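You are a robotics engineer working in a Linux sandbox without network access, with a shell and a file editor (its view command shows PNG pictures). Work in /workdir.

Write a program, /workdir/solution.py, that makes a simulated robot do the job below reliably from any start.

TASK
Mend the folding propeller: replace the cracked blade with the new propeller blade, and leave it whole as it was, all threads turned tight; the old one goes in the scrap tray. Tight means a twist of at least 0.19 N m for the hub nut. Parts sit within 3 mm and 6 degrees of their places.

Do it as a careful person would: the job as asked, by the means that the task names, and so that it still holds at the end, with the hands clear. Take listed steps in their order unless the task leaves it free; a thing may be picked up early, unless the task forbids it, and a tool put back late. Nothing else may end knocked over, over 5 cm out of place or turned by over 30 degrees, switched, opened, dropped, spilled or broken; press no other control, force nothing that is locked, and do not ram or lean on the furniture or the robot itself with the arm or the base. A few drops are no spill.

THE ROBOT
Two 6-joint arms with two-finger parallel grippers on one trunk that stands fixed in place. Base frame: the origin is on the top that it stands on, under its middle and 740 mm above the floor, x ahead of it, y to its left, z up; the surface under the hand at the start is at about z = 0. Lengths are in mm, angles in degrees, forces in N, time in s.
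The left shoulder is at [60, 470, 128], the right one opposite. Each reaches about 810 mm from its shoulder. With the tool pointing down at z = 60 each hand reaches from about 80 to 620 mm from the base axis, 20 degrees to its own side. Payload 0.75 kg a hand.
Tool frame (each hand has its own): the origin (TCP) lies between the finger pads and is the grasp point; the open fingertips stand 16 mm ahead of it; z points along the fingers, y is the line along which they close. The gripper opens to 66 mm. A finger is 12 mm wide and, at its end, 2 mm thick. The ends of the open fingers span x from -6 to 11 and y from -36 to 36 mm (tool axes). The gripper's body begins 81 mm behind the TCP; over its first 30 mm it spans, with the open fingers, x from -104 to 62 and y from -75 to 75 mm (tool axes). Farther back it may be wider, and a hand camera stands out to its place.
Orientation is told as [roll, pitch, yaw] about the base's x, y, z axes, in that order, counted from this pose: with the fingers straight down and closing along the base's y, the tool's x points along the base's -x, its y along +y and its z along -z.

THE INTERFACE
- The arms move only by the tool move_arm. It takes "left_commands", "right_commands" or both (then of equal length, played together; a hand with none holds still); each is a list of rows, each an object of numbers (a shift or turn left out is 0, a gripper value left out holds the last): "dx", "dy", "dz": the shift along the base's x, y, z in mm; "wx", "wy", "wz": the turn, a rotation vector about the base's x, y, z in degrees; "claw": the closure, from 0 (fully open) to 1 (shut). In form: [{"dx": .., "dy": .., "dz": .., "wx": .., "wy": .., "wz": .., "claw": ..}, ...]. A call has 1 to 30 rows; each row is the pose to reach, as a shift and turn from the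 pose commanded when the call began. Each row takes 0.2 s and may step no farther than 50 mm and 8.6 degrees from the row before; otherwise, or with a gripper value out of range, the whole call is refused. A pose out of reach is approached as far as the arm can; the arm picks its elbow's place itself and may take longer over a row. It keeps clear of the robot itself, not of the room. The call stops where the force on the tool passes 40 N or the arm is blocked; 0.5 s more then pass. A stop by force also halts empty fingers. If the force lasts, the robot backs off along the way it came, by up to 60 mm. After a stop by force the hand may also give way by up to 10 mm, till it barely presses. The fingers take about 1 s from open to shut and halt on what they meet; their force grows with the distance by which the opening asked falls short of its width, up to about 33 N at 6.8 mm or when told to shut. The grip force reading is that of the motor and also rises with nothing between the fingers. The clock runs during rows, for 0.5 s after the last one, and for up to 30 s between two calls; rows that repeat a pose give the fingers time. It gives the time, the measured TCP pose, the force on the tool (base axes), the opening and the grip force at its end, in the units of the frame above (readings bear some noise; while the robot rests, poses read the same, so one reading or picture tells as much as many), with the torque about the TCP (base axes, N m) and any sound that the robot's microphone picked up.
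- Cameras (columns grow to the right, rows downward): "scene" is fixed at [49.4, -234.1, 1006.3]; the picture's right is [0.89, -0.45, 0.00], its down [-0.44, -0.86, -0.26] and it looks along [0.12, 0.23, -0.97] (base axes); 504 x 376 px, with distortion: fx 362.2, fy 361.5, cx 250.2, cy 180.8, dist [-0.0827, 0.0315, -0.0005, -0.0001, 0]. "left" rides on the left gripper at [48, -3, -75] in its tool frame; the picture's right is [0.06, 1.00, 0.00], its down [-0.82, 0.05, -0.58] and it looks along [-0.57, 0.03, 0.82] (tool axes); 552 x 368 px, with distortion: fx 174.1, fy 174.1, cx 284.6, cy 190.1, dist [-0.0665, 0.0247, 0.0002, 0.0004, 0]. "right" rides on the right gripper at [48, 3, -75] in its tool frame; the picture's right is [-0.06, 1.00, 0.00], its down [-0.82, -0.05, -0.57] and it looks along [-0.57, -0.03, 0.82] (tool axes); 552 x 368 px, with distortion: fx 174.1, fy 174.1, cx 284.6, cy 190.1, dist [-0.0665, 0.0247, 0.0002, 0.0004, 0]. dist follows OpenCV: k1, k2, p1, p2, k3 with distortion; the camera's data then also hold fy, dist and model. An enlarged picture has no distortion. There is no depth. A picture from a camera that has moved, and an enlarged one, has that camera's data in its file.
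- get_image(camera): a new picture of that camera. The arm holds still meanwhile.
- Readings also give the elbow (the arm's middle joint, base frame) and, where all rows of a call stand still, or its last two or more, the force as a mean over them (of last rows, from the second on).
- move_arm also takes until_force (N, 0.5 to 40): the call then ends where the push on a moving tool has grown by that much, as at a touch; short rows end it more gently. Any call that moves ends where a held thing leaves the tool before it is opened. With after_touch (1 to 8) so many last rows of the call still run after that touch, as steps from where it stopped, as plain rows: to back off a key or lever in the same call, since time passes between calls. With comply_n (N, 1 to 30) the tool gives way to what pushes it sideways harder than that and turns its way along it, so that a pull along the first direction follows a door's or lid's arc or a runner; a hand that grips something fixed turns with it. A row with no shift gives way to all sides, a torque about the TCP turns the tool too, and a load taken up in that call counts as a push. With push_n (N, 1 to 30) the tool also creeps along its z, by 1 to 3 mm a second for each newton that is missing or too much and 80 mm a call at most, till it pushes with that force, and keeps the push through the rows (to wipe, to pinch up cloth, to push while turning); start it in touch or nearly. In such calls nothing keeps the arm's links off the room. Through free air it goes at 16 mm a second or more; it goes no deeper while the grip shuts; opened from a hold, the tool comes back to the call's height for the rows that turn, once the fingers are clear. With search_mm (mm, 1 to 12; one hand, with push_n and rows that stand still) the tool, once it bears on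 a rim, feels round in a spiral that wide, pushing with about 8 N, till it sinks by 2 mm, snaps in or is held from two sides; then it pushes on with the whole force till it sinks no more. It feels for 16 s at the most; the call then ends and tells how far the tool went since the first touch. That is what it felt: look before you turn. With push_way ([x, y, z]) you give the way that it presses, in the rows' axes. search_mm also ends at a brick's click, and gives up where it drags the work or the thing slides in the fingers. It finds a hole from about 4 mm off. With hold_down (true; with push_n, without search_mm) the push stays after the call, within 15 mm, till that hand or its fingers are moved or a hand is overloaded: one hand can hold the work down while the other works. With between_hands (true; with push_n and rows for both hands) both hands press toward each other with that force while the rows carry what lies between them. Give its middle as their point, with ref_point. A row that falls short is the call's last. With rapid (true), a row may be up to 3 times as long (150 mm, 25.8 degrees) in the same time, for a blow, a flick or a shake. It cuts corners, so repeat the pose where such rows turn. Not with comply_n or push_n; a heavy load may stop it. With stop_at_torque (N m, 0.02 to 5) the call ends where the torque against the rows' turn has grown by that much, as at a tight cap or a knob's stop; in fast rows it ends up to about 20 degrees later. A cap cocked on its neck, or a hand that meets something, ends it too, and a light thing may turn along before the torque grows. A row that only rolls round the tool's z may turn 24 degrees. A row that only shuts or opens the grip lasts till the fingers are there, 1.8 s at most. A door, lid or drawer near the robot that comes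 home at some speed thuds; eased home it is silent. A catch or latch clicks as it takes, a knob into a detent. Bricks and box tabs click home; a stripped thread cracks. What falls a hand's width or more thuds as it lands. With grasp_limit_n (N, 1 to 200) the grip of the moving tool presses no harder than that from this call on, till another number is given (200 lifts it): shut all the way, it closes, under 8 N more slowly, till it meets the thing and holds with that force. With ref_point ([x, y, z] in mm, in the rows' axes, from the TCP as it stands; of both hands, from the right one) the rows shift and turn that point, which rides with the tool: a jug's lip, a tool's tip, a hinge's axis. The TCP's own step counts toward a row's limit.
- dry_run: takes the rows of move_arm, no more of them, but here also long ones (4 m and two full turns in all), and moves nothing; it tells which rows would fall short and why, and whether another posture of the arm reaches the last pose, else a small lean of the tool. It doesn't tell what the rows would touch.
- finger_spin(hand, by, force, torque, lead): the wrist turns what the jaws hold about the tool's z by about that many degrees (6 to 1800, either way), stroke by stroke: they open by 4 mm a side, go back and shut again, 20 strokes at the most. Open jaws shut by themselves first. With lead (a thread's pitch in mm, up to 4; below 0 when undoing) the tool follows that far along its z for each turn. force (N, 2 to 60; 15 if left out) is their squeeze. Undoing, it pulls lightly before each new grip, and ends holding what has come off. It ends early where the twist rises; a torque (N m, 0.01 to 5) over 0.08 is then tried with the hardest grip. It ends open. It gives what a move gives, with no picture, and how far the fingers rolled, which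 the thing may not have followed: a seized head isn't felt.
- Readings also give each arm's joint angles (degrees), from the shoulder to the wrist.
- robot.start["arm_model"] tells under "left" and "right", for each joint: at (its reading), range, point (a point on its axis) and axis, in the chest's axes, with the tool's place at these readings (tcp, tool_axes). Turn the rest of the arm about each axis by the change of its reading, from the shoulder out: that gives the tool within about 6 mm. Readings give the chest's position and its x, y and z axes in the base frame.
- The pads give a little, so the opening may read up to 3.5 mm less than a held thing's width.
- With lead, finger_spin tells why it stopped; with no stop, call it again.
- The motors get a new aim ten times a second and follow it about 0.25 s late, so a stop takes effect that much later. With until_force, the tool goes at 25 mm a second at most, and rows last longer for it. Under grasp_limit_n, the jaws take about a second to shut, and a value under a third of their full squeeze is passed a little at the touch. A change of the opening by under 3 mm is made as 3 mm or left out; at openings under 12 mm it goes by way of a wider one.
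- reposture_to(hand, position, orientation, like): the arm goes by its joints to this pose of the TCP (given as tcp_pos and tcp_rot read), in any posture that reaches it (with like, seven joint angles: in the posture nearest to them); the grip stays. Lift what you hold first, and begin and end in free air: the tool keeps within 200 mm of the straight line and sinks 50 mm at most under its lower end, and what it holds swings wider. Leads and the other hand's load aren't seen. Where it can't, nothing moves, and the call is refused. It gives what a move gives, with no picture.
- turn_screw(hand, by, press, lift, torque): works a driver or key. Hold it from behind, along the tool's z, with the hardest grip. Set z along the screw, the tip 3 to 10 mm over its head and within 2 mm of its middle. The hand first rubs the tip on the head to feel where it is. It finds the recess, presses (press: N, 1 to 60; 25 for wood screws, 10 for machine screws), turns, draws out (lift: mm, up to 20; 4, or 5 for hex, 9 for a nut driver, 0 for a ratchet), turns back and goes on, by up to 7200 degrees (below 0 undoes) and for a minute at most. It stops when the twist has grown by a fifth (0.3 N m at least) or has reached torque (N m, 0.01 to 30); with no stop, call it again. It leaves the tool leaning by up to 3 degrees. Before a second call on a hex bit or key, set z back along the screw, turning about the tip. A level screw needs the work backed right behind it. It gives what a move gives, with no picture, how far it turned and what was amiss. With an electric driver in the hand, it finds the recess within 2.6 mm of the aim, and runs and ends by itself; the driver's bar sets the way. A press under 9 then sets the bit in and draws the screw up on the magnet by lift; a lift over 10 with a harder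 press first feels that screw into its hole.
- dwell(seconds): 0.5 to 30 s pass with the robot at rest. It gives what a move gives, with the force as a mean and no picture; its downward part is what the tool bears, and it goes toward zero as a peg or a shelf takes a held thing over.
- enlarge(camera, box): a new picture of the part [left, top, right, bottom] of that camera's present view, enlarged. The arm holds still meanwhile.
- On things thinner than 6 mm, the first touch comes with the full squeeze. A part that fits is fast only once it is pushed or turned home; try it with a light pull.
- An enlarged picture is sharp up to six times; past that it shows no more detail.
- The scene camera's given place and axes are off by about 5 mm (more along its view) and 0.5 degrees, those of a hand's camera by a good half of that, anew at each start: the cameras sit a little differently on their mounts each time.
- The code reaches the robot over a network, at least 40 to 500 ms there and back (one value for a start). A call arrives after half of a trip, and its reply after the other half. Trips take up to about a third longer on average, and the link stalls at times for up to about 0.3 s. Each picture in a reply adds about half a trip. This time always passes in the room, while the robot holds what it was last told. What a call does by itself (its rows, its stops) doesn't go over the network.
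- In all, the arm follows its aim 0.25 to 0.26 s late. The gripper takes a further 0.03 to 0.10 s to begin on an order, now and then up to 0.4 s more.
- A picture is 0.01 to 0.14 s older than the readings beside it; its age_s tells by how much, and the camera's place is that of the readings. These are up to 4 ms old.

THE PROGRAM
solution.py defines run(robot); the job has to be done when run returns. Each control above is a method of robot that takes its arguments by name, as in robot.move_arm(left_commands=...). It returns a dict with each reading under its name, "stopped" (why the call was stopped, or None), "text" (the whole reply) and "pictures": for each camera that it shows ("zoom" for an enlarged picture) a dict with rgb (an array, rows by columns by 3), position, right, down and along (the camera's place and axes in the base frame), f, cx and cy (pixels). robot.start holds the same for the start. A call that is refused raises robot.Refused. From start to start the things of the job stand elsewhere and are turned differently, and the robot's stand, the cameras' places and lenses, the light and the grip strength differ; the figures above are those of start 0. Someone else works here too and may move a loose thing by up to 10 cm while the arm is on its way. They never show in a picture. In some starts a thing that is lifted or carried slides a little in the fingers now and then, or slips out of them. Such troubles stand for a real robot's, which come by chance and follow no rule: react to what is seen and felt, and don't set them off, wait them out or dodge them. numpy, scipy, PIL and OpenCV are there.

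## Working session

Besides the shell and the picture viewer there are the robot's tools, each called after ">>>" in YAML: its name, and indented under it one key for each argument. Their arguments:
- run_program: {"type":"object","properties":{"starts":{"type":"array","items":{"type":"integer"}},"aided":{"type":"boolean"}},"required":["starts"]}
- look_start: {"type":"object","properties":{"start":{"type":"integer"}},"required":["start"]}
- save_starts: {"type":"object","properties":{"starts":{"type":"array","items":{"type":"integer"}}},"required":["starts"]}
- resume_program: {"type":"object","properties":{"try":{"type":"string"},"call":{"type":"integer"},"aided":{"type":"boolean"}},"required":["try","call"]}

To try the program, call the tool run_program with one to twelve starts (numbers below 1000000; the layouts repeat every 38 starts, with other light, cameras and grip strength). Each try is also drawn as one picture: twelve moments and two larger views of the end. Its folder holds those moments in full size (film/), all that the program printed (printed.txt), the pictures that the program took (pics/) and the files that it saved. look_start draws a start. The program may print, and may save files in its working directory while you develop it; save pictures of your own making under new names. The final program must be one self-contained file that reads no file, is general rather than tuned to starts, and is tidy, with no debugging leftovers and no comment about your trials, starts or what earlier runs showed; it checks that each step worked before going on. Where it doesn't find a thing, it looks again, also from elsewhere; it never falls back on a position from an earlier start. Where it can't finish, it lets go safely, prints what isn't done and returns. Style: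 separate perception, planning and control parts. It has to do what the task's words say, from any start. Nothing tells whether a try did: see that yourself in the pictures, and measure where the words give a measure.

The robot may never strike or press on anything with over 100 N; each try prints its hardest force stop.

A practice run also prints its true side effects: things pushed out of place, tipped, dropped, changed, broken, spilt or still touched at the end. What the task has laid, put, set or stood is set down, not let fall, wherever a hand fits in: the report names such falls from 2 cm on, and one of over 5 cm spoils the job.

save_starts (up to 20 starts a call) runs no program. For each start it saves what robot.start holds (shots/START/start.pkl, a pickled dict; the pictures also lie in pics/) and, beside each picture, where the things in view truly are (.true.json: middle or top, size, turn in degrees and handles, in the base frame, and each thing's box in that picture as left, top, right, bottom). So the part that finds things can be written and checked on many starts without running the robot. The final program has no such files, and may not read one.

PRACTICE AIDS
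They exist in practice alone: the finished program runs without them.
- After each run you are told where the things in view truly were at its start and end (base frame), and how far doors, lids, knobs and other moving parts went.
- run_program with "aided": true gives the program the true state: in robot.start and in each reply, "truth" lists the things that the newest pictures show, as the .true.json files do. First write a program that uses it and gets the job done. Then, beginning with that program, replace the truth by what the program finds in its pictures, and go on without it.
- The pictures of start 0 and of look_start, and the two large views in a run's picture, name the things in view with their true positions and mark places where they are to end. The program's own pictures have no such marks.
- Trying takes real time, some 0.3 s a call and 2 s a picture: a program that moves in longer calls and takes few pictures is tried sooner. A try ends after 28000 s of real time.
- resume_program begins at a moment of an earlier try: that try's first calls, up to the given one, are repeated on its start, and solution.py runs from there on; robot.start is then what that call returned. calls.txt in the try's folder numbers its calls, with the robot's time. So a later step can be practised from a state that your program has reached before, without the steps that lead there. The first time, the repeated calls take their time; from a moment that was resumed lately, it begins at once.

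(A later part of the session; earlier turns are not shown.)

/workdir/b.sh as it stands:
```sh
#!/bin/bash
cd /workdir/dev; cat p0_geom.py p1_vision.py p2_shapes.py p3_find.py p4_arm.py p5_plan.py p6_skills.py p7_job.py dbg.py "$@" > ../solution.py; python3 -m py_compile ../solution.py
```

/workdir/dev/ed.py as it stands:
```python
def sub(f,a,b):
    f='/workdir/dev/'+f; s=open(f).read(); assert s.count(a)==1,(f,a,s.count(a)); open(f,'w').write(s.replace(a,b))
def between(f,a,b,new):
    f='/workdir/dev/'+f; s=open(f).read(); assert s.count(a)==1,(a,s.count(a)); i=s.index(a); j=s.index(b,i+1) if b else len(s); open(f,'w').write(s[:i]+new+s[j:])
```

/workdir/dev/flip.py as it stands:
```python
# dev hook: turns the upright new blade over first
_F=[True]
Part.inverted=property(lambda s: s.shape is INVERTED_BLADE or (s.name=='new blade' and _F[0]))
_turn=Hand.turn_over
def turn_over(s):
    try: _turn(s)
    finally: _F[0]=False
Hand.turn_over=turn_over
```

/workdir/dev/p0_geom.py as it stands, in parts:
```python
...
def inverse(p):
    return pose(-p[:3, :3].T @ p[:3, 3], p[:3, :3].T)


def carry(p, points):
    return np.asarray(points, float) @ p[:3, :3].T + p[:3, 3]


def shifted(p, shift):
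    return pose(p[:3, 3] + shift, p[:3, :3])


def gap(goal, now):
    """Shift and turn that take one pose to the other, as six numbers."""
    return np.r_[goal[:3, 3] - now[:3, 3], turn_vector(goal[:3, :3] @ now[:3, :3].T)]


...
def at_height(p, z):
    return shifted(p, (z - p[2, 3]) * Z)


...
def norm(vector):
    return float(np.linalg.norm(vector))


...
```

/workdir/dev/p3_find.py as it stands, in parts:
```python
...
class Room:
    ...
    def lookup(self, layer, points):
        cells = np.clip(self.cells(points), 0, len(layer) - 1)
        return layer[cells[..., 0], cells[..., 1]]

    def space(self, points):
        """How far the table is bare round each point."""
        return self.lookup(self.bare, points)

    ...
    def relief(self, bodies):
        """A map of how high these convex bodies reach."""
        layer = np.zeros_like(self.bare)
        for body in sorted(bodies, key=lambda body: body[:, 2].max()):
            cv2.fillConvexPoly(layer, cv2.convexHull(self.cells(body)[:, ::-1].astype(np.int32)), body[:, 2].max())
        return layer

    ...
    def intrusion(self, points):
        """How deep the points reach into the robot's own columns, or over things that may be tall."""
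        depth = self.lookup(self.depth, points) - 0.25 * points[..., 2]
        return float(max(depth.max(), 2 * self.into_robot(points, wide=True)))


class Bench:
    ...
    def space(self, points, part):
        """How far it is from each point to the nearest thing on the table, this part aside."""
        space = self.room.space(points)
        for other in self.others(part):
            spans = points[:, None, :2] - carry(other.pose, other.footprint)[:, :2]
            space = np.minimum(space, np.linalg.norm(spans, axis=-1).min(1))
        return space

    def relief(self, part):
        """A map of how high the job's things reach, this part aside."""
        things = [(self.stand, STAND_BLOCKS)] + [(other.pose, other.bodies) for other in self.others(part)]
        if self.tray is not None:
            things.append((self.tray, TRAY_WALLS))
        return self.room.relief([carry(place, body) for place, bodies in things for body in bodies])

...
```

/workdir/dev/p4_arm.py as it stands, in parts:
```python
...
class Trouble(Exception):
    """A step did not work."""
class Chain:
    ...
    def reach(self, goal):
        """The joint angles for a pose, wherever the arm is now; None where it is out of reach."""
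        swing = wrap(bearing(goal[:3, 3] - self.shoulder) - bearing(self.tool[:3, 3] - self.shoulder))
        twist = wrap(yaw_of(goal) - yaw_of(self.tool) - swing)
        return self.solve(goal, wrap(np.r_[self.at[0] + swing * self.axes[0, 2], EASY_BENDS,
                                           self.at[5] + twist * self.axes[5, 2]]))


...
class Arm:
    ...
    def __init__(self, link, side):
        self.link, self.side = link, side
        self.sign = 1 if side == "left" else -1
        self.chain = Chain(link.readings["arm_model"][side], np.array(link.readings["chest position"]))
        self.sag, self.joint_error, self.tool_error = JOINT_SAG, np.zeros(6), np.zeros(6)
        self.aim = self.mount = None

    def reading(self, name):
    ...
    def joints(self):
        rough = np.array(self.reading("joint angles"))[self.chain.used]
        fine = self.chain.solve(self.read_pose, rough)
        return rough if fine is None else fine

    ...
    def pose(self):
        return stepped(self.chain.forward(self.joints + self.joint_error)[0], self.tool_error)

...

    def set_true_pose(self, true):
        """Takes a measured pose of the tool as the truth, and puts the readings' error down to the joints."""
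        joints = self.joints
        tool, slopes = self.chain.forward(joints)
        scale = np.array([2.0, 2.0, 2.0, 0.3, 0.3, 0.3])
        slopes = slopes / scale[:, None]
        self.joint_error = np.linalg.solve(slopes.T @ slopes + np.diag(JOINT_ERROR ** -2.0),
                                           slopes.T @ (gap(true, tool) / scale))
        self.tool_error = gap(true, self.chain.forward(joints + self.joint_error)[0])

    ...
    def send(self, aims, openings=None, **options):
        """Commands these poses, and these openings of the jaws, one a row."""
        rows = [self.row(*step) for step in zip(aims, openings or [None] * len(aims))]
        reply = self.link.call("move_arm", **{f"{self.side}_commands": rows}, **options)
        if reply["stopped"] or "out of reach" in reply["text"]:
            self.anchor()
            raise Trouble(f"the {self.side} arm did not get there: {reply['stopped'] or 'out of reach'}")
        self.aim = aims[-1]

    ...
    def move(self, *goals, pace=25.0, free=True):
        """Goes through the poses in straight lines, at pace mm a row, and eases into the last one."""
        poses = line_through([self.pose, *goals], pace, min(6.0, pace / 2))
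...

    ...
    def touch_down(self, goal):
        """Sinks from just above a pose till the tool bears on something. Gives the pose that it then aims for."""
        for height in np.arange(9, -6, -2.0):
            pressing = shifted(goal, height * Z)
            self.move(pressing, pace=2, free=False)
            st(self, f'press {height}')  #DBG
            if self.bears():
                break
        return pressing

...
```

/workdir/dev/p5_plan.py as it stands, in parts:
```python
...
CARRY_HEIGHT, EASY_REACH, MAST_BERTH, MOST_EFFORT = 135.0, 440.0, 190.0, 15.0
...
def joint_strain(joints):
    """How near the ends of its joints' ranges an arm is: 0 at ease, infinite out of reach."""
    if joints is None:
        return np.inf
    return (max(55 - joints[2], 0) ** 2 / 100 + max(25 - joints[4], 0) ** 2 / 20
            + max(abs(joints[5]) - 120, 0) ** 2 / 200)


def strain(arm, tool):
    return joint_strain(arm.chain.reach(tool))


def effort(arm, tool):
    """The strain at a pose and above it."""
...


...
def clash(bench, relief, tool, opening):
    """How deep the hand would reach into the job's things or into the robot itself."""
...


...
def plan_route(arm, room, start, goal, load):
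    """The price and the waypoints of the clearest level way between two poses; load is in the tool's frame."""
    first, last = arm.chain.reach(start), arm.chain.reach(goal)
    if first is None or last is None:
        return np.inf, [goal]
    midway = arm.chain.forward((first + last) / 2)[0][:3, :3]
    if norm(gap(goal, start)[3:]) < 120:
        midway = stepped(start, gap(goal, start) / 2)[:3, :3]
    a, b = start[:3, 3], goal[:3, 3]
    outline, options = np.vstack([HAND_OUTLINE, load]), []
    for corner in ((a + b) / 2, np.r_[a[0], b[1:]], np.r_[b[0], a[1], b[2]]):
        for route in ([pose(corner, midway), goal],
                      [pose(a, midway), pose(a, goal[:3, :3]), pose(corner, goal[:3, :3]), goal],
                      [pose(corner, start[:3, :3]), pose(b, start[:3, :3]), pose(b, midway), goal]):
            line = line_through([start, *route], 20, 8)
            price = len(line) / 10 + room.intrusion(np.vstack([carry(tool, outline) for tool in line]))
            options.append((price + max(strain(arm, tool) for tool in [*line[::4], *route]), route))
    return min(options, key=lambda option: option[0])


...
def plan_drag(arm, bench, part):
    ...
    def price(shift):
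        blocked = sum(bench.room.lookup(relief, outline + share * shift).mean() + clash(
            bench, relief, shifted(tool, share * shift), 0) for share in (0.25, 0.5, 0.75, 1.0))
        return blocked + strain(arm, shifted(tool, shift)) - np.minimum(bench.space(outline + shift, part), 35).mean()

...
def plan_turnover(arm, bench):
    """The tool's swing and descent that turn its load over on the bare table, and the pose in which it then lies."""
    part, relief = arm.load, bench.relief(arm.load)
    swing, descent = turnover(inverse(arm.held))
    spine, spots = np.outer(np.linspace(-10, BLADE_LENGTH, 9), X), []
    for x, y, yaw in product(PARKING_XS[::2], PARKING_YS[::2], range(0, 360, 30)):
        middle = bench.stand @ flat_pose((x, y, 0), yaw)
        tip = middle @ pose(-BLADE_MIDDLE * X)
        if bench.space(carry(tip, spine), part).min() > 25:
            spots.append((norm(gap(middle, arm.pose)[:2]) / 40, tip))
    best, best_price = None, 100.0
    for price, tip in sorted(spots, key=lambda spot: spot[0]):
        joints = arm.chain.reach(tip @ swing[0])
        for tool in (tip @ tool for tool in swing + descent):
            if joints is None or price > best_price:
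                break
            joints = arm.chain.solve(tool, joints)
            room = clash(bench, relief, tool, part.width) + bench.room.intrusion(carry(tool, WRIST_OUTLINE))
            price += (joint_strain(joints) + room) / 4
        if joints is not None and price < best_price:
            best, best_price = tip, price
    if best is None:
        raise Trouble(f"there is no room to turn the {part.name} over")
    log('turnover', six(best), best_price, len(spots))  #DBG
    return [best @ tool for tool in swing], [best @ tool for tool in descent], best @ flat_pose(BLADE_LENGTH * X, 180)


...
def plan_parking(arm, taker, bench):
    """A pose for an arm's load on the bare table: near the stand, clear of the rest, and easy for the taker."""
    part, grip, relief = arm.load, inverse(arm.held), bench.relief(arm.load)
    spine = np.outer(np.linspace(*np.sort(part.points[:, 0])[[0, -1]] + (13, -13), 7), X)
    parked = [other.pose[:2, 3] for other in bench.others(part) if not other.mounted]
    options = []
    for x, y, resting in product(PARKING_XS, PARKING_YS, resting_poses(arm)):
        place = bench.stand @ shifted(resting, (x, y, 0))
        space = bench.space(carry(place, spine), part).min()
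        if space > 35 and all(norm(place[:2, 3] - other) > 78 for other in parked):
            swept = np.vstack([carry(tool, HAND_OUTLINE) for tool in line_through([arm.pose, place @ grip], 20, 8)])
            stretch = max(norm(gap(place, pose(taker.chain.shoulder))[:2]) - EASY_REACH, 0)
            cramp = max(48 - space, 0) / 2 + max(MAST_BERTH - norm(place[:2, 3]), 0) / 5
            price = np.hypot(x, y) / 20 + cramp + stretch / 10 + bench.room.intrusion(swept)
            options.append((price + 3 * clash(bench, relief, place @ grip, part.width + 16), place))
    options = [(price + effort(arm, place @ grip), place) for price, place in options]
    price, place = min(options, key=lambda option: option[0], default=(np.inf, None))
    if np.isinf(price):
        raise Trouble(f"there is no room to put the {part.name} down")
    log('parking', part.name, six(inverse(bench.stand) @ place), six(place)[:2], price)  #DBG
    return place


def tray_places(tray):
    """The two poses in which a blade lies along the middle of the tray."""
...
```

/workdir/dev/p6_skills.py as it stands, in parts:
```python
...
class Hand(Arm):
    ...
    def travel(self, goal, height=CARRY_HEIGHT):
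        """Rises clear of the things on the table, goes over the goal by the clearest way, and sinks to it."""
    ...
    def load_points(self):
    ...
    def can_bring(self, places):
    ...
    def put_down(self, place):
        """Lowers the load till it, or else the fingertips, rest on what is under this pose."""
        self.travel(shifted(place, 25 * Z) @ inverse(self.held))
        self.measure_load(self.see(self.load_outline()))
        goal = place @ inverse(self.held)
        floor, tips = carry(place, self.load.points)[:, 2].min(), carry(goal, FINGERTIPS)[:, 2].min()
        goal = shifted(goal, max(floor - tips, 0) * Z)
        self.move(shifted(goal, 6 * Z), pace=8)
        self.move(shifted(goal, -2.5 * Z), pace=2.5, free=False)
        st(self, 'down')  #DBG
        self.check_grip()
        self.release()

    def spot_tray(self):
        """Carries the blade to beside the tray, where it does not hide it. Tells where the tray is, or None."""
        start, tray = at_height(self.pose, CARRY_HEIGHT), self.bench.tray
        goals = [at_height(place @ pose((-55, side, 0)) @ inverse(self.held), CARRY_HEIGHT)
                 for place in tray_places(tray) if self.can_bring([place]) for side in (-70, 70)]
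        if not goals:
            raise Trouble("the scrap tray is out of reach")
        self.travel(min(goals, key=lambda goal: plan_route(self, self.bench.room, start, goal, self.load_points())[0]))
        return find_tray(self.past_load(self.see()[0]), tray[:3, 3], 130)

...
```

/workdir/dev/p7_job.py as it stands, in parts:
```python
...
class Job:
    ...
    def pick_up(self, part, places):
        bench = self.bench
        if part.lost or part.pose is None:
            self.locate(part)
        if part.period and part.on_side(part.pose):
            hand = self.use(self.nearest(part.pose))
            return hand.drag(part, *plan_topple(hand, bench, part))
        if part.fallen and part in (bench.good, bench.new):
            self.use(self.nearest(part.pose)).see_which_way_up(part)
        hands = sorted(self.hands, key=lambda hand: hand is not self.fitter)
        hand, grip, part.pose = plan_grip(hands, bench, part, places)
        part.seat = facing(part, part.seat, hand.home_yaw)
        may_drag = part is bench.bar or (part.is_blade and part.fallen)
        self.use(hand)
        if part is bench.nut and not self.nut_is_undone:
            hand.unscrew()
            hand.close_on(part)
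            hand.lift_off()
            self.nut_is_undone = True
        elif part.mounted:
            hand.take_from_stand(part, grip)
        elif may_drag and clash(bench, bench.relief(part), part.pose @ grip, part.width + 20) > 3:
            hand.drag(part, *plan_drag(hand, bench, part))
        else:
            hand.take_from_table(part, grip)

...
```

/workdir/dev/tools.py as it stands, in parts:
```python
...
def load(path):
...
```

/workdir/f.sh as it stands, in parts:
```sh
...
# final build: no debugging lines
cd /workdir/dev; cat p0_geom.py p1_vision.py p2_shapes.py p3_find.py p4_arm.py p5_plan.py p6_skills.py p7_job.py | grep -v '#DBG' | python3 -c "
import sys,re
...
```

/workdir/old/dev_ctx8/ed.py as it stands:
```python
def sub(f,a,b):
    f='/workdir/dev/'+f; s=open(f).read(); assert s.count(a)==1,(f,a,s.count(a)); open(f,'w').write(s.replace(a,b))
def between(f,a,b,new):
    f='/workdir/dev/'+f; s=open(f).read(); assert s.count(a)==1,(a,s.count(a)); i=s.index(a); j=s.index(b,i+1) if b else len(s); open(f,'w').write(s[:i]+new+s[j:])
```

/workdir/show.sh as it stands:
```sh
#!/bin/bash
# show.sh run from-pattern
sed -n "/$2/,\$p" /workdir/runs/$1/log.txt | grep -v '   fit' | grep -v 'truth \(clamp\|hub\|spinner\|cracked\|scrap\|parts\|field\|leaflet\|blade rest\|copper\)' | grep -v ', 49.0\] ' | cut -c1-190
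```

```bash
cd /workdir; cp -r dev old/dev_ctx9; cd dev; python3 - <<'E'
from ed import *
sub('p5_plan.py','''    """How near the ends of its joints' ranges an arm is: 0 at ease, infinite out of reach."""
    if joints is None:
        return np.inf
    return (max(55 - joints[2], 0) ** 2 / 100 + max(25 - joints[4], 0) ** 2 / 20
            + max(abs(joints[5]) - 120, 0) ** 2 / 200)


def strain(arm, tool):
    return joint_strain(arm.chain.reach(tool))
''','''    """How stretched, folded or twisted an arm is: 0 at ease, infinite out of reach."""
    if joints is None:
        return np.inf
    elbow, bend, roll = joints[[2, 4, 5]]
    return (max(55 - elbow, 0) ** 2 / 100 + max(elbow - 142, 0) ** 2 / 15 + max(25 - bend, 0) ** 2 / 20
            + max(abs(roll) - 120, 0) ** 2 / 200)


def strain(arm, tool):
    return joint_strain(arm.chain.reach(tool)) + 10 * arm.has_balked_at(tool)
''')
sub('p5_plan.py','''    if norm(gap(goal, start)[3:]) < 120:
        midway''','''    if max(norm(gap(goal, start)[3:]), abs(last[5] - first[5])) < 120:
        midway''')
sub('p4_arm.py','''        self.aim = self.mount = None
''','''        self.aim, self.mount, self.balked = None, None, []
''')
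sub('p4_arm.py','''    def set_true_pose(self, true):''','''    def has_balked_at(self, tool):
        """Whether the robot has kept this arm back from its own body near this pose."""
        return any(norm(gap(tool, other)[:2]) < 40 and norm(gap(tool, other)[3:]) < 30 for other in self.balked)

    def set_true_pose(self, true):''')
sub('p4_arm.py','''        if reply["stopped"] or "out of reach" in reply["text"]:
''','''        if "robot's body" in reply["text"]:
            self.balked.append(self.pose)
        if reply["stopped"] or "out of reach" in reply["text"]:
''')
sub('p4_arm.py','''np.arange(9, -6, -2.0)''','''np.arange(12, -5, -2.0)''')
sub('p6_skills.py','''        goal = shifted(goal, max(floor - tips, 0) * Z)
        self.move(shifted(goal, 6 * Z), pace=8)
        self.move(shifted(goal, -2.5 * Z), pace=2.5, free=False)
''','''        self.touch_down(shifted(goal, max(floor - tips, 0) * Z))
''')
sub('p6_skills.py','''        goals = [at_height(place @ pose((-55, side, 0)) @ inverse(self.held), CARRY_HEIGHT)
                 for place in tray_places(tray) if self.can_bring([place]) for side in (-70, 70)]
        if not goals:
            raise Trouble("the scrap tray is out of reach")
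        self.travel(min(goals, key=lambda goal: plan_route(self, self.bench.room, start, goal, self.load_points())[0]))
''','''        options = []
        for place, side in product(tray_places(tray), (-70, 70)):
            goal = at_height(place @ pose((-55, side, 0)) @ inverse(self.held), CARRY_HEIGHT)
            if self.can_bring([place]):
                price = plan_route(self, self.bench.room, start, goal, self.load_points())[0]
                options.append((price + 2 * effort(self, place @ inverse(self.held)), goal))
        if not options:
            raise Trouble("the scrap tray is out of reach")
        self.travel(min(options, key=lambda option: option[0])[1])
''')
sub('p7_job.py','''        may_drag = part is bench.bar or (part.is_blade and part.fallen)
''','''        tool, may_drag = part.pose @ grip, part is bench.bar or (part.is_blade and part.fallen)
''')
sub('p7_job.py','''        elif may_drag and clash(bench, bench.relief(part), part.pose @ grip, part.width + 20) > 3:
''','''        elif may_drag and (hand.has_balked_at(tool) or clash(bench, bench.relief(part), tool, part.width + 20) > 3):
''')
E
cd ..; grep -h 'press \|down ' runs/044_start1*/log.txt | grep -v pressed | cut -c1-140 | awk '{print}' | head -80
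```

```text
#48 down left [307.18 103.43  26.89  -0.36  -0.48 -89.58] F [3.4, -5.9, 15.5] T [0.48, 0.01, 0.13] w 35.00 g 33.90 t 67.80
#104 down left [127.71 143.04  19.22  -0.02  -1.04 -89.93] F [-1.7, 5.3, 17.8] T [0.07, 0.09, -0.03] w 24.00 g 33.00 t 187.50
#129 down left [305.77 203.35  20.25   2.1   -1.82 -89.54] F [0.3, -2.4, 16.7] T [0.41, 0.51, 0.06] w 23.20 g 32.90 t 222.20
#157 down right [ 308.16 -255.7    23.51   -0.27   -1.45   17.87] F [1.0, 0.4, 22.8] T [-0.43, 0.64, -0.07] w 16.50 g 33.00 t 266.70
#45 down left [297.28 100.25  25.54  -0.2   -0.62 -89.56] F [3.6, -7.5, 17.3] T [0.59, 0.48, -0.07] w 35.10 g 32.80 t 59.00
#101 down left [117.8  163.2   20.75  -0.11  -1.08 -90.3 ] F [0.7, 1.3, 18.0] T [0.59, -0.04, -0.12] w 24.30 g 33.50 t 170.70
#123 down left [297.32 199.77  16.91  -0.22  -0.2  -89.67] F [-2.1, 1.0, 18.1] T [0.62, 0.12, -0.09] w 23.00 g 32.90 t 198.90
#152 down right [ 171.93 -173.96   26.24   -0.79   -6.42  142.66] F [-1.2, -4.1, 20.7] T [-0.71, 0.24, 0.04] w 16.70 g 33.00 t 241.40
#48 down left [259.14  71.71  26.74   0.07  -0.81 -89.76] F [1.9, -5.0, 17.2] T [0.48, 0.11, 0.12] w 35.00 g 33.50 t 82.50
#104 down left [259.28 155.83  18.9   -0.2    0.15 -90.04] F [3.3, -3.1, 19.4] T [0.39, 0.31, 0.05] w 24.40 g 33.10 t 216.70
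#128 down left [ 81.5  152.2   21.6   -0.2    0.1  -89.81] F [2.3, -3.2, 21.7] T [0.56, 0.12, 0.04] w 23.20 g 33.20 t 257.40
#159 down right [  95.83 -235.46   19.46    0.03   -0.84  149.58] F [-1.6, 2.4, 18.8] T [-0.45, -0.18, 0.04] w 18.20 g 33.20 t 313.30
#194 press 9.0 left [305.02 325.93  26.36  -0.08   0.07  89.51] F [1.1, -1.0, 6.0] T [0.05, 0.24, 0.03] w 19.00 g 5.70 t 399.20
#195 press 7.0 left [304.94 326.41  24.97   0.21   0.07  89.51] F [-7.5, 4.2, 3.1] T [0.24, 0.24, -0.02] w 19.00 g 5.90 t 400.60
#196 press 5.0 left [305.47 325.33  22.8   -0.28   0.04  89.93] F [1.9, -0.6, 6.7] T [0.1, 0.33, 0.05] w 19.00 g 5.90 t 402.00
#197 press 3.0 left [304.1  325.67  20.31   0.2    0.04  89.44] F [-1.8, 0.5, 5.9] T [0.01, -0.16, -0.02] w 19.00 g 6.10 t 403.40
#198 press 1.0 left [305.04 325.7   19.81   0.1    0.24  89.85] F [-3.9, 0.5, 9.3] T [0.27, 0.31, -0.05] w 19.00 g 5.80 t 404.80
#199 press -1.0 left [306.2  324.88  18.89  -0.2    0.43  89.96] F [2.4, -0.6, 14.5] T [0.11, 0.4, 0.03] w 19.30 g 6.10 t 406.30
#233 press 9.0 left [304.77 326.57  27.18   0.32  -0.12  89.59] F [2.3, -1.8, 7.7] T [0.17, 0.27, 0.02] w 20.40 g 8.80 t 490.70
#234 press 7.0 left [305.11 326.32  24.45   0.31  -0.13  89.51] F [1.7, -0.6, 6.7] T [0.13, 0.3, 0.04] w 20.40 g 8.40 t 492.00
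#235 press 5.0 left [304.74 326.45  22.32   0.3   -0.14  89.53] F [1.5, -1.0, 7.1] T [0.17, 0.3, 0.06] w 20.40 g 8.40 t 493.40
#236 press 3.0 left [305.48 326.58  21.01   0.3   -0.04  89.43] F [-5.1, 1.1, 5.4] T [0.21, 0.26, -0.02] w 20.40 g 8.50 t 494.80
#237 press 1.0 left [305.71 326.53  19.89   0.11   0.03  90.25] F [1.9, -1.3, 10.6] T [0.16, 0.23, -0.04] w 20.40 g 7.80 t 496.10
#238 press -1.0 left [305.87 326.56  18.89  -0.11   0.34  89.76] F [-2.5, -0.6, 10.8] T [0.04, 0.0, -0.01] w 20.40 g 8.60 t 497.40
#239 press -3.0 left [306.12 326.41  17.23  -0.01  -0.17  89.46] F [-10.4, 7.8, 7.1] T [-0.31, -0.17, 0.02] w 20.40 g 8.70 t 498.90
#240 press -5.0 left [306.14 326.4   16.94   0.08  -0.07  89.46] F [-1.4, -0.3, 33.8] T [0.3, 0.23, 0.02] w 20.20 g 7.60 t 500.40
#442 ===== press the spinner on 853.50
#44 down left [251.27  96.52  24.29   0.03  -0.48 -90.12] F [2.4, -3.1, 17.3] T [0.56, 0.3, 0.03] w 35.00 g 33.20 t 56.70
#100 down left [ 72.15 179.38  20.04  -0.08  -0.15 -90.09] F [-1.5, -2.3, 21.2] T [0.59, -0.01, -0.05] w 23.90 g 32.70 t 166.90
#122 down left [252.04 195.02  20.27  -0.42  -0.59 -90.49] F [0.5, 0.0, 13.4] T [0.43, 0.2, 0.05] w 23.20 g 33.40 t 194.90
#149 down right [ 189.82 -239.97   20.8    -1.     -0.41 -169.05] F [-1.6, -0.2, 17.9] T [-0.6, 0.05, 0.04] w 17.50 g 33.70 t 237.40
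#183 press 9.0 left [ 93.17 252.15  26.62  -1.01  -0.73 -30.44] F [1.3, -2.8, 6.4] T [0.35, 0.15, 0.2] w 19.80 g 6.90 t 311.10
#184 press 7.0 left [ 91.9  253.69  24.19  -0.62  -0.11 -30.95] F [-1.6, 4.6, 2.5] T [-0.11, -0.07, 0.1] w 19.40 g 6.70 t 312.30
#185 press 5.0 left [ 92.65 252.5   22.39  -0.83  -0.21 -30.35] F [-0.2, 0.5, 4.8] T [0.15, 0.07, 0.01] w 19.40 g 6.60 t 313.30
#186 press 3.0 left [ 93.   252.46  20.31  -0.74  -0.5  -29.97] F [0.4, -3.4, 7.0] T [0.4, 0.1, 0.1] w 19.40 g 6.30 t 314.40
#187 press 1.0 left [ 93.08 252.46  19.11  -0.74  -0.49 -30.17] F [-0.9, -0.5, 8.5] T [0.38, 0.11, 0.08] w 19.40 g 6.40 t 315.40
#188 press -1.0 left [ 92.36 252.1   17.19  -0.84  -0.19 -30.88] F [-0.6, -1.3, 9.0] T [0.42, 0.06, 0.02] w 19.40 g 6.60 t 316.60
#189 press -3.0 left [ 92.32 252.3   15.9   -1.14  -0.39 -30.58] F [-0.1, -1.7, 10.3] T [0.39, 0.15, -0.04] w 19.40 g 6.10 t 317.90
#190 press -5.0 left [ 92.31 252.28  15.41  -1.05  -0.49 -30.39] F [1.1, 1.6, 31.2] T [0.95, 0.2, -0.05] w 19.40 g 6.70 t 319.10
#222 press 9.0 left [  85.13  261.78   24.81   -0.06    0.03 -149.36] F [-0.7, -0.8, 7.2] T [0.37, 0.08, 0.01] w 20.50 g 8.60 t 384.50
#223 press 7.0 left [  85.9   261.68   23.01    0.04   -0.07 -149.46] F [-1.4, -1.3, 7.6] T [0.38, 0.06, 0.04] w 20.50 g 8.30 t 385.50
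#224 press 5.0 left [  86.05  260.59   21.21    0.13   -0.16 -149.97] F [-1.2, 2.2, 5.7] T [0.39, 0.03, -0.04] w 20.50 g 9.10 t 386.50
#225 press 3.0 left [  86.46  261.55   18.88   -0.26   -0.49 -148.98] F [-1.2, -1.6, 8.0] T [0.37, 0.03, -0.04] w 20.50 g 8.50 t 387.50
#226 press 1.0 left [  86.    262.     16.91    0.13   -0.19 -149.49] F [2.3, -0.8, 7.0] T [0.38, 0.16, 0.04] w 20.50 g 8.60 t 388.50
#227 press -1.0 left [  85.88  261.2    15.6    -0.18   -0.1  -150.  ] F [-2.2, 8.8, 2.8] T [0.32, -0.03, -0.05] w 20.50 g 8.60 t 389.50
#228 press -3.0 left [  86.03  259.99   15.22    0.33   -0.29 -149.8 ] F [0.7, -3.9, 20.2] T [0.08, -0.02, -0.08] w 20.10 g 8.40 t 390.70
#449 ===== press the spinner on 703.50
#50 down left [307.81 105.11  26.22  -0.1   -0.27 -89.14] F [1.4, -4.9, 15.9] T [0.53, 0.13, 0.08] w 35.10 g 32.50 t 81.30
#106 down left [127.2  145.06  18.7    0.09   0.04 -89.62] F [-1.2, -0.8, 14.7] T [0.51, 0.16, -0.02] w 24.20 g 33.00 t 210.90
#131 down left [306.21 201.88  17.78  -0.78   0.33 -90.03] F [-3.8, 5.5, 7.2] T [0.0, -0.37, -0.01] w 23.40 g 32.60 t 251.20
#158 down right [ 238.05 -354.22   24.43   -1.01   -0.85 -164.52] F [-7.0, -2.9, 33.9] T [-0.36, 0.17, 0.15] w 16.40 g 32.50 t 301.00
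#196 press 9.0 left [350.81 337.84  24.42   0.57   0.06  90.81] F [1.2, -1.0, 6.8] T [0.09, 0.34, 0.03] w 19.00 g 6.20 t 389.20
#197 press 7.0 left [350.04 337.05  23.88   0.24   0.45  90.32] F [10.9, -4.8, -4.4] T [0.22, 0.21, -0.04] w 19.00 g 6.40 t 390.50
#198 press 5.0 left [351.42 337.66  20.21   0.05   0.2   90.73] F [-1.8, 0.1, 6.0] T [0.0, 0.38, 0.09] w 19.00 g 6.00 t 391.90
#199 press 3.0 left [350.59 338.16  18.65   0.16   0.11  90.74] F [1.8, -1.0, 6.3] T [0.16, 0.3, 0.0] w 19.00 g 5.70 t 393.20
#200 press 1.0 left [350.08 338.3   15.67   0.65   0.15  90.74] F [-10.1, 4.5, 2.6] T [0.1, 0.06, -0.03] w 19.00 g 5.70 t 394.50
#201 press -1.0 left [350.6  337.76  15.81   0.24   0.31  90.75] F [11.9, -4.6, -3.8] T [0.04, 0.36, 0.03] w 19.00 g 6.00 t 395.80
#202 press -3.0 left [351.52 337.42  15.37  -0.07   0.4   90.46] F [0.6, -0.5, 13.6] T [0.15, 0.39, 0.04] w 19.20 g 6.40 t 397.20
#203 press -5.0 left [351.93 337.16  13.79  -0.18   0.47  90.86] F [-2.6, 3.0, 24.1] T [0.1, 0.22, 0.07] w 19.00 g 6.30 t 398.90
#246 press 9.0 left [380.78 337.76  27.61   0.51  -0.22  90.15] F [11.1, -4.4, -1.3] T [0.21, 0.28, -0.05] w 19.00 g 6.20 t 497.60
#247 press 7.0 left [379.47 337.53  22.55   1.    -0.09  90.17] F [-3.2, 0.5, 3.7] T [0.05, -0.05, -0.02] w 19.00 g 5.70 t 498.90
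#248 press 5.0 left [382.59 337.5   24.25   0.38   0.07  90.27] F [0.1, -1.2, -7.1] T [0.1, 0.33, 0.12] w 19.00 g 5.60 t 500.40
#249 press 3.0 left [380.65 338.22  19.62   0.49  -0.05  90.39] F [1.8, -0.2, 4.6] T [0.07, 0.3, 0.03] w 19.00 g 5.90 t 501.90
#250 press 1.0 left [381.06 337.7   19.39   0.9   -0.21  90.18] F [-6.1, 3.7, 3.5] T [0.06, 0.33, 0.08] w 19.00 g 6.50 t 503.10
#251 press -1.0 left [381.27 337.56  19.1    0.28   0.04  90.09] F [9.6, -3.2, -2.0] T [0.1, 0.35, -0.01] w 19.00 g 6.20 t 504.40
#252 press -3.0 left [381.58 337.31  16.44   0.28   0.02  90.6 ] F [-2.1, 1.8, 11.1] T [0.0, 0.4, 0.05] w 19.20 g 6.60 t 505.90
#253 press -5.0 left [381.68 337.26  15.09   0.46   0.26  90.01] F [-1.1, -1.2, 11.9] T [0.19, 0.37, -0.07] w 19.20 g 6.30 t 507.40
#456 ===== press the spinner on 848.20
#49 down left [302.34 103.96  29.27  -0.65   0.48 -90.21] F [-3.6, 1.7, 12.4] T [0.4, 0.06, -0.07] w 35.10 g 32.70 t 65.80
#105 down left [123.21 146.98  19.4    0.32  -0.65 -90.25] F [-0.3, 0.4, 20.5] T [0.49, 0.03, -0.02] w 24.40 g 33.30 t 179.00
#129 down left [334.15 183.81  19.77   0.56   0.42 -90.02] F [1.8, -2.5, 19.3] T [0.5, 0.28, 0.02] w 23.20 g 32.90 t 211.40
#155 down right [ 184.24 -289.69   18.73   -0.15   -0.47  168.37] F [-0.2, -3.7, 14.7] T [-0.24, 0.27, -0.02] w 16.50 g 32.70 t 251.40
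#46 down right [ 131.72 -136.67   28.11    0.13   -0.88   89.78] F [0.2, -1.1, 17.7] T [-0.62, 0.29, 0.04] w 35.10 g 33.10 t 63.10
#102 down right [ 132.12 -216.14   23.45    0.01   -1.     89.89] F [-3.4, -4.0, 25.8] T [-0.6, 0.09, 0.02] w 24.40 g 33.30 t 182.50
#48 down left [250.41  71.21  28.2    0.37  -0.17 -88.56] F [-1.0, 0.1, 14.3] T [0.35, 0.27, 0.09] w 35.00 g 32.90 t 74.80
#104 down left [248.38 155.2   21.04   0.04  -0.92 -88.18] F [-2.6, 3.5, 12.6] T [0.15, 0.09, 0.02] w 24.80 g 33.50 t 200.20
#127 down left [ 67.65 185.89  16.11  -0.99  -0.73 -88.13] F [-2.2, -2.7, 8.2] T [0.48, -0.05, -0.03] w 23.20 g 32.80 t 235.50
#231 down right [254.65 -56.43  15.62  -0.5   -7.81  91.73] F [1.4, 1.5, 24.6] T [-0.98, 0.43, 0.3] w 16.50 g 33.30 t 425.20
#46 down left [304.17 108.18  25.54  -0.43  -1.46 -89.27] F [1.9, -1.9, 16.4] T [0.64, 0.01, -0.07] w 35.10 g 32.90 t 62.20
#106 down left [122.64 148.03  19.74  -0.04  -0.7  -89.98] F [-0.9, 0.7, 17.7] T [0.54, 0.04, -0.08] w 24.70 g 32.90 t 183.50
```

```bash
cd /workdir; ./show.sh 044_start129 'fit the new blade' | head -60; python3 - <<'E'
import pickle
R=pickle.load(open('/workdir/runs/044_start129/rec.pkl','rb'))
last={}
for n,(name,kw,r) in enumerate(R):
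    for t in r.get('truth') or []:
        if 'bin' in t['name'] and 'centre' in t:
            k=(t['name'],round(t['centre'][1]/100))
            if last.get(k)!=t['centre']: print(n,t['name'],t['centre'],t['yaw'],t['size'])
            last[k]=t['centre']
E
```

```text
#169 ===== fit the new blade 264.20
#172 find new blade [0.97, 0.97, 0.95, 0.95, 0.52, 0.5]
#172    truth propeller blade [193.0, 238.0, 28.0] 4.00 0
#175 find new blade [0.97, 0.94, 0.92, 0.9, 0.5, 0.46]
#175    truth propeller blade [193.0, 238.0, 28.0] 4.00 0
#175 grip new blade left [  0.08   0.    18.4    0.   -20.     0.  ] [113.62 250.32  13.87  -0.17  -0.97   3.97] 20.00
#178 find new blade [0.93, 0.9, 0.8, 0.78, 0.46, 0.42]
#178    truth propeller blade [193.0, 238.0, 28.0] 4.00 0
#182 close new blade [117.25 254.82  16.36   0.31   0.94   3.23] [ 0.27  1.79  1.51  0.27  0.21 -0.  ] 0.87 327 [0.1  0.04 0.17 0.41 0.16 0.07]
#188 shut on new blade left [116.79 254.58  35.27   0.35 -18.59   3.5 ] F [-0.9, -2.6, 0.9] T [-0.04, -0.03, -0.02] w 19.70 g 33.10 t 306.40
#191 load new blade [ 5.01  0.07 16.74 -0.15 19.6  -0.31] [-0.57  0.07 -1.34 -0.28  0.07 -0.63] 0.58 140 [0.11 0.06 0.29 0.57 0.22 0.28]
#191 turnover [ 393.06  322.74    0.      0.      0.   -120.09] 5.99 192
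#194 over left [ 364.56  275.57  176.21   -8.     84.6  -127.42] F [1.0, -1.2, 3.7] T [-0.33, 0.23, -0.2] w 19.70 g 32.90 t 322.50
#194    truth propeller blade [384.0, 282.0, 105.0] 52.00 105
#198 laid left [ 309.    176.98   28.6    -0.42   -0.04 -120.03] F [10.2, -12.6, -2.3] T [0.32, 0.15, -0.03] w 19.40 g 5.50 t 331.30
#198    truth propeller blade [374.0, 211.0, 11.0] 41.00 179
#199 press 9.0 left [ 308.35  178.27   23.45   -0.42    0.24 -120.15] F [-0.9, 0.8, 5.1] T [0.12, 0.07, 0.07] w 19.20 g 6.00 t 333.10
#200 press 7.0 left [ 309.81  177.06   24.75    0.1     0.53 -120.15] F [-3.4, 5.8, -2.4] T [0.13, 0.22, 0.04] w 19.20 g 6.00 t 334.20
#201 press 5.0 left [ 308.38  176.37   21.89   -0.22    0.03 -120.25] F [-1.5, 0.1, 8.0] T [0.08, -0.14, -0.01] w 19.20 g 5.90 t 335.40
#202 press 3.0 left [ 308.46  176.17   21.4    -0.12   -0.07 -119.96] F [2.6, -3.5, 12.3] T [0.32, 0.21, -0.05] w 19.20 g 6.20 t 336.60
#203 press 1.0 left [ 308.47  176.57   20.92    0.08    0.22 -120.46] F [0.1, -2.7, 14.6] T [0.3, 0.37, 0.08] w 19.40 g 5.90 t 337.80
#209 find new blade [0.9, 0.88, 0.76, 0.75, 0.6, 0.59, 0.44, 0.39, 0.38]
#209    truth propeller blade [371.0, 215.0, 5.0] 39.00 156
#213 uprightness 0.94 229 0.90 207
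#213    truth propeller blade [371.0, 215.0, 5.0] 39.00 156
#216 uprightness 0.94 212 0.97 206
#216    truth propeller blade [371.0, 215.0, 5.0] 39.00 156
#216 grip new blade left [20.5  0.  17.5  0.   0.   0. ] [305.73 185.14   3.61  -0.78  -0.3   38.8 ] 5.00
#219 find new blade [0.82, 0.81, 0.64, 0.63, 0.45, 0.44, 0.41, 0.36, 0.35]
#219    truth propeller blade [371.0, 215.0, 5.0] 39.00 156
#223 uprightness 0.97 233 0.94 212
#223    truth propeller blade [371.0, 215.0, 5.0] 39.00 156
#226 uprightness 0.97 215 0.99 206
#226    truth propeller blade [371.0, 215.0, 5.0] 39.00 156
#226 grip new blade left [20.5  0.  17.5  0.   0.   0. ] [305.39 182.28   5.74 -16.23   1.45  39.69] 5.00
#229 find new blade [0.85, 0.84, 0.66, 0.64, 0.45, 0.44, 0.41, 0.36, 0.34]
#229    truth propeller blade [371.0, 215.0, 5.0] 39.00 156
#233 uprightness 0.94 224 0.89 201
#233    truth propeller blade [371.0, 215.0, 5.0] 39.00 156
#236 uprightness 0.94 208 0.97 203
#236    truth propeller blade [371.0, 215.0, 5.0] 39.00 156
#236 grip new blade left [20.5  0.  17.5  0.   0.   0. ] [304.83 184.99   5.56  -0.28   0.96  38.57] 5.00
#239 find new blade [0.83, 0.82, 0.64, 0.63, 0.45, 0.45, 0.42, 0.36, 0.34]
#239    truth propeller blade [371.0, 215.0, 5.0] 39.00 156
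#243 uprightness 0.58 126 0.87 193
#243    truth propeller blade [371.0, 215.0, 5.0] 39.00 156
#243 grip new blade left [  0.08   0.    18.4    0.   -20.     0.  ] [304.02 183.81   4.61  17.42   1.18  38.02] 64.63
#243 drag [407.   259.19  20.78   0.     0.   -90.09] [22.96 55.43  0.  ]
#248 press 9.0 left [408.11 258.29  30.36   0.55  -0.39 -90.19] F [2.3, -1.0, 5.9] T [0.1, 0.38, 0.01] w 0.00 g 25.70 t 421.90
#249 press 7.0 left [407.41 258.49  28.23   0.25  -0.28 -90.19] F [-5.7, 3.8, 2.6] T [0.02, 0.14, 0.03] w 0.00 g 26.20 t 423.10
#250 press 5.0 left [407.42 259.57  25.25   0.06   0.22 -90.  ] F [-5.7, 3.5, 2.6] T [-0.06, -0.23, -0.1] w 0.00 g 25.60 t 424.20
#251 press 3.0 left [406.46 259.95  21.91   0.15   0.1  -90.02] F [2.9, -0.9, 5.1] T [0.3, 0.27, -0.06] w 0.00 g 26.00 t 425.20
#252 press 1.0 left [406.21 259.45  21.19  -0.26  -0.38 -90.01] F [-11.9, 6.8, 1.5] T [0.03, -0.16, -0.01] w 0.00 g 25.70 t 426.20
#253 press -1.0 left [409.76 258.13  20.55   0.54  -0.4  -90.02] F [-9.4, 6.5, 2.6] T [0.18, 0.4, -0.01] w 0.00 g 26.00 t 427.20
#254 press -3.0 left [409.26 258.33  19.1    0.64  -0.21 -90.13] F [3.9, -2.2, 9.8] T [-0.07, -0.38, -0.04] w 0.00 g 25.90 t 428.60
#255 press -5.0 left [408.84 258.72  19.18   0.43  -0.3  -90.53] F [2.2, -1.4, 12.6] T [0.04, -0.47, -0.1] w 0.00 g 25.40 t 430.00
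#255 drag from left [408.84 258.72  19.18   0.43  -0.3  -90.53] F [2.2, -1.4, 12.6] T [0.04, -0.47, -0.1] w 0.00 g 25.40 t 430.00
#255    truth propeller blade [366.0, 221.0, 3.0] 38.00 173
#256 drag to left [428.7  312.76  19.87   0.74  -0.57 -90.74] F [7.2, -5.9, -0.6] T [0.29, 0.08, -0.05] w 0.00 g 25.50 t 434.10
#256    truth propeller blade [397.0, 263.0, 2.0] 54.00 175
0 parts bin [550.0, 340.0, 30.0] -90.0 [130.0, 230.0, 60.0]
5 parts bin [550.0, 510.0, 30.0] -90.0 [130.0, 230.0, 60.0]
256 parts bin [572.0, 369.0, 30.0] -98.0 [130.0, 230.0, 60.0]
256 parts bin [551.0, 513.0, 30.0] -91.0 [130.0, 230.0, 60.0]
257 parts bin [573.0, 370.0, 30.0] -98.0 [130.0, 230.0, 60.0]
266 parts bin [574.0, 370.0, 30.0] -98.0 [130.0, 230.0, 60.0]
266 parts bin [551.0, 514.0, 30.0] -91.0 [130.0, 230.0, 60.0]
267 parts bin [575.0, 371.0, 30.0] -98.0 [130.0, 230.0, 60.0]
269 parts bin [576.0, 372.0, 30.0] -98.0 [130.0, 230.0, 60.0]
269 parts bin [552.0, 515.0, 30.0] -92.0 [130.0, 230.0, 60.0]
```

```bash
cd /workdir/dev; python3 - <<'E'
from ed import *
sub('p5_plan.py','''        blocked = sum(bench.room.lookup(relief, outline + share * shift).mean() + clash(
            bench, relief, shifted(tool, share * shift), 0) for share in (0.25, 0.5, 0.75, 1.0))
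''','''        blocked = sum(bench.room.lookup(relief, outline + step).mean() + bench.room.intrusion(outline + step) / 2
                      + clash(bench, relief, shifted(tool, step), 0) for step in np.linspace(shift / 4, shift, 4))
''')
sub('p5_plan.py','''        if bench.space(carry(tip, spine), part).min() > 25:
            spots.append((norm(gap(middle, arm.pose)[:2]) / 40, tip))
''','''        space = bench.space(carry(tip, spine), part).min()
        if space > 25:
            spots.append((norm(gap(middle, arm.pose)[:2]) / 40 + max(55 - space, 0) / 4, tip))
''')
E
cd ..; ./b.sh flip.py
```

```text
(no output)
```

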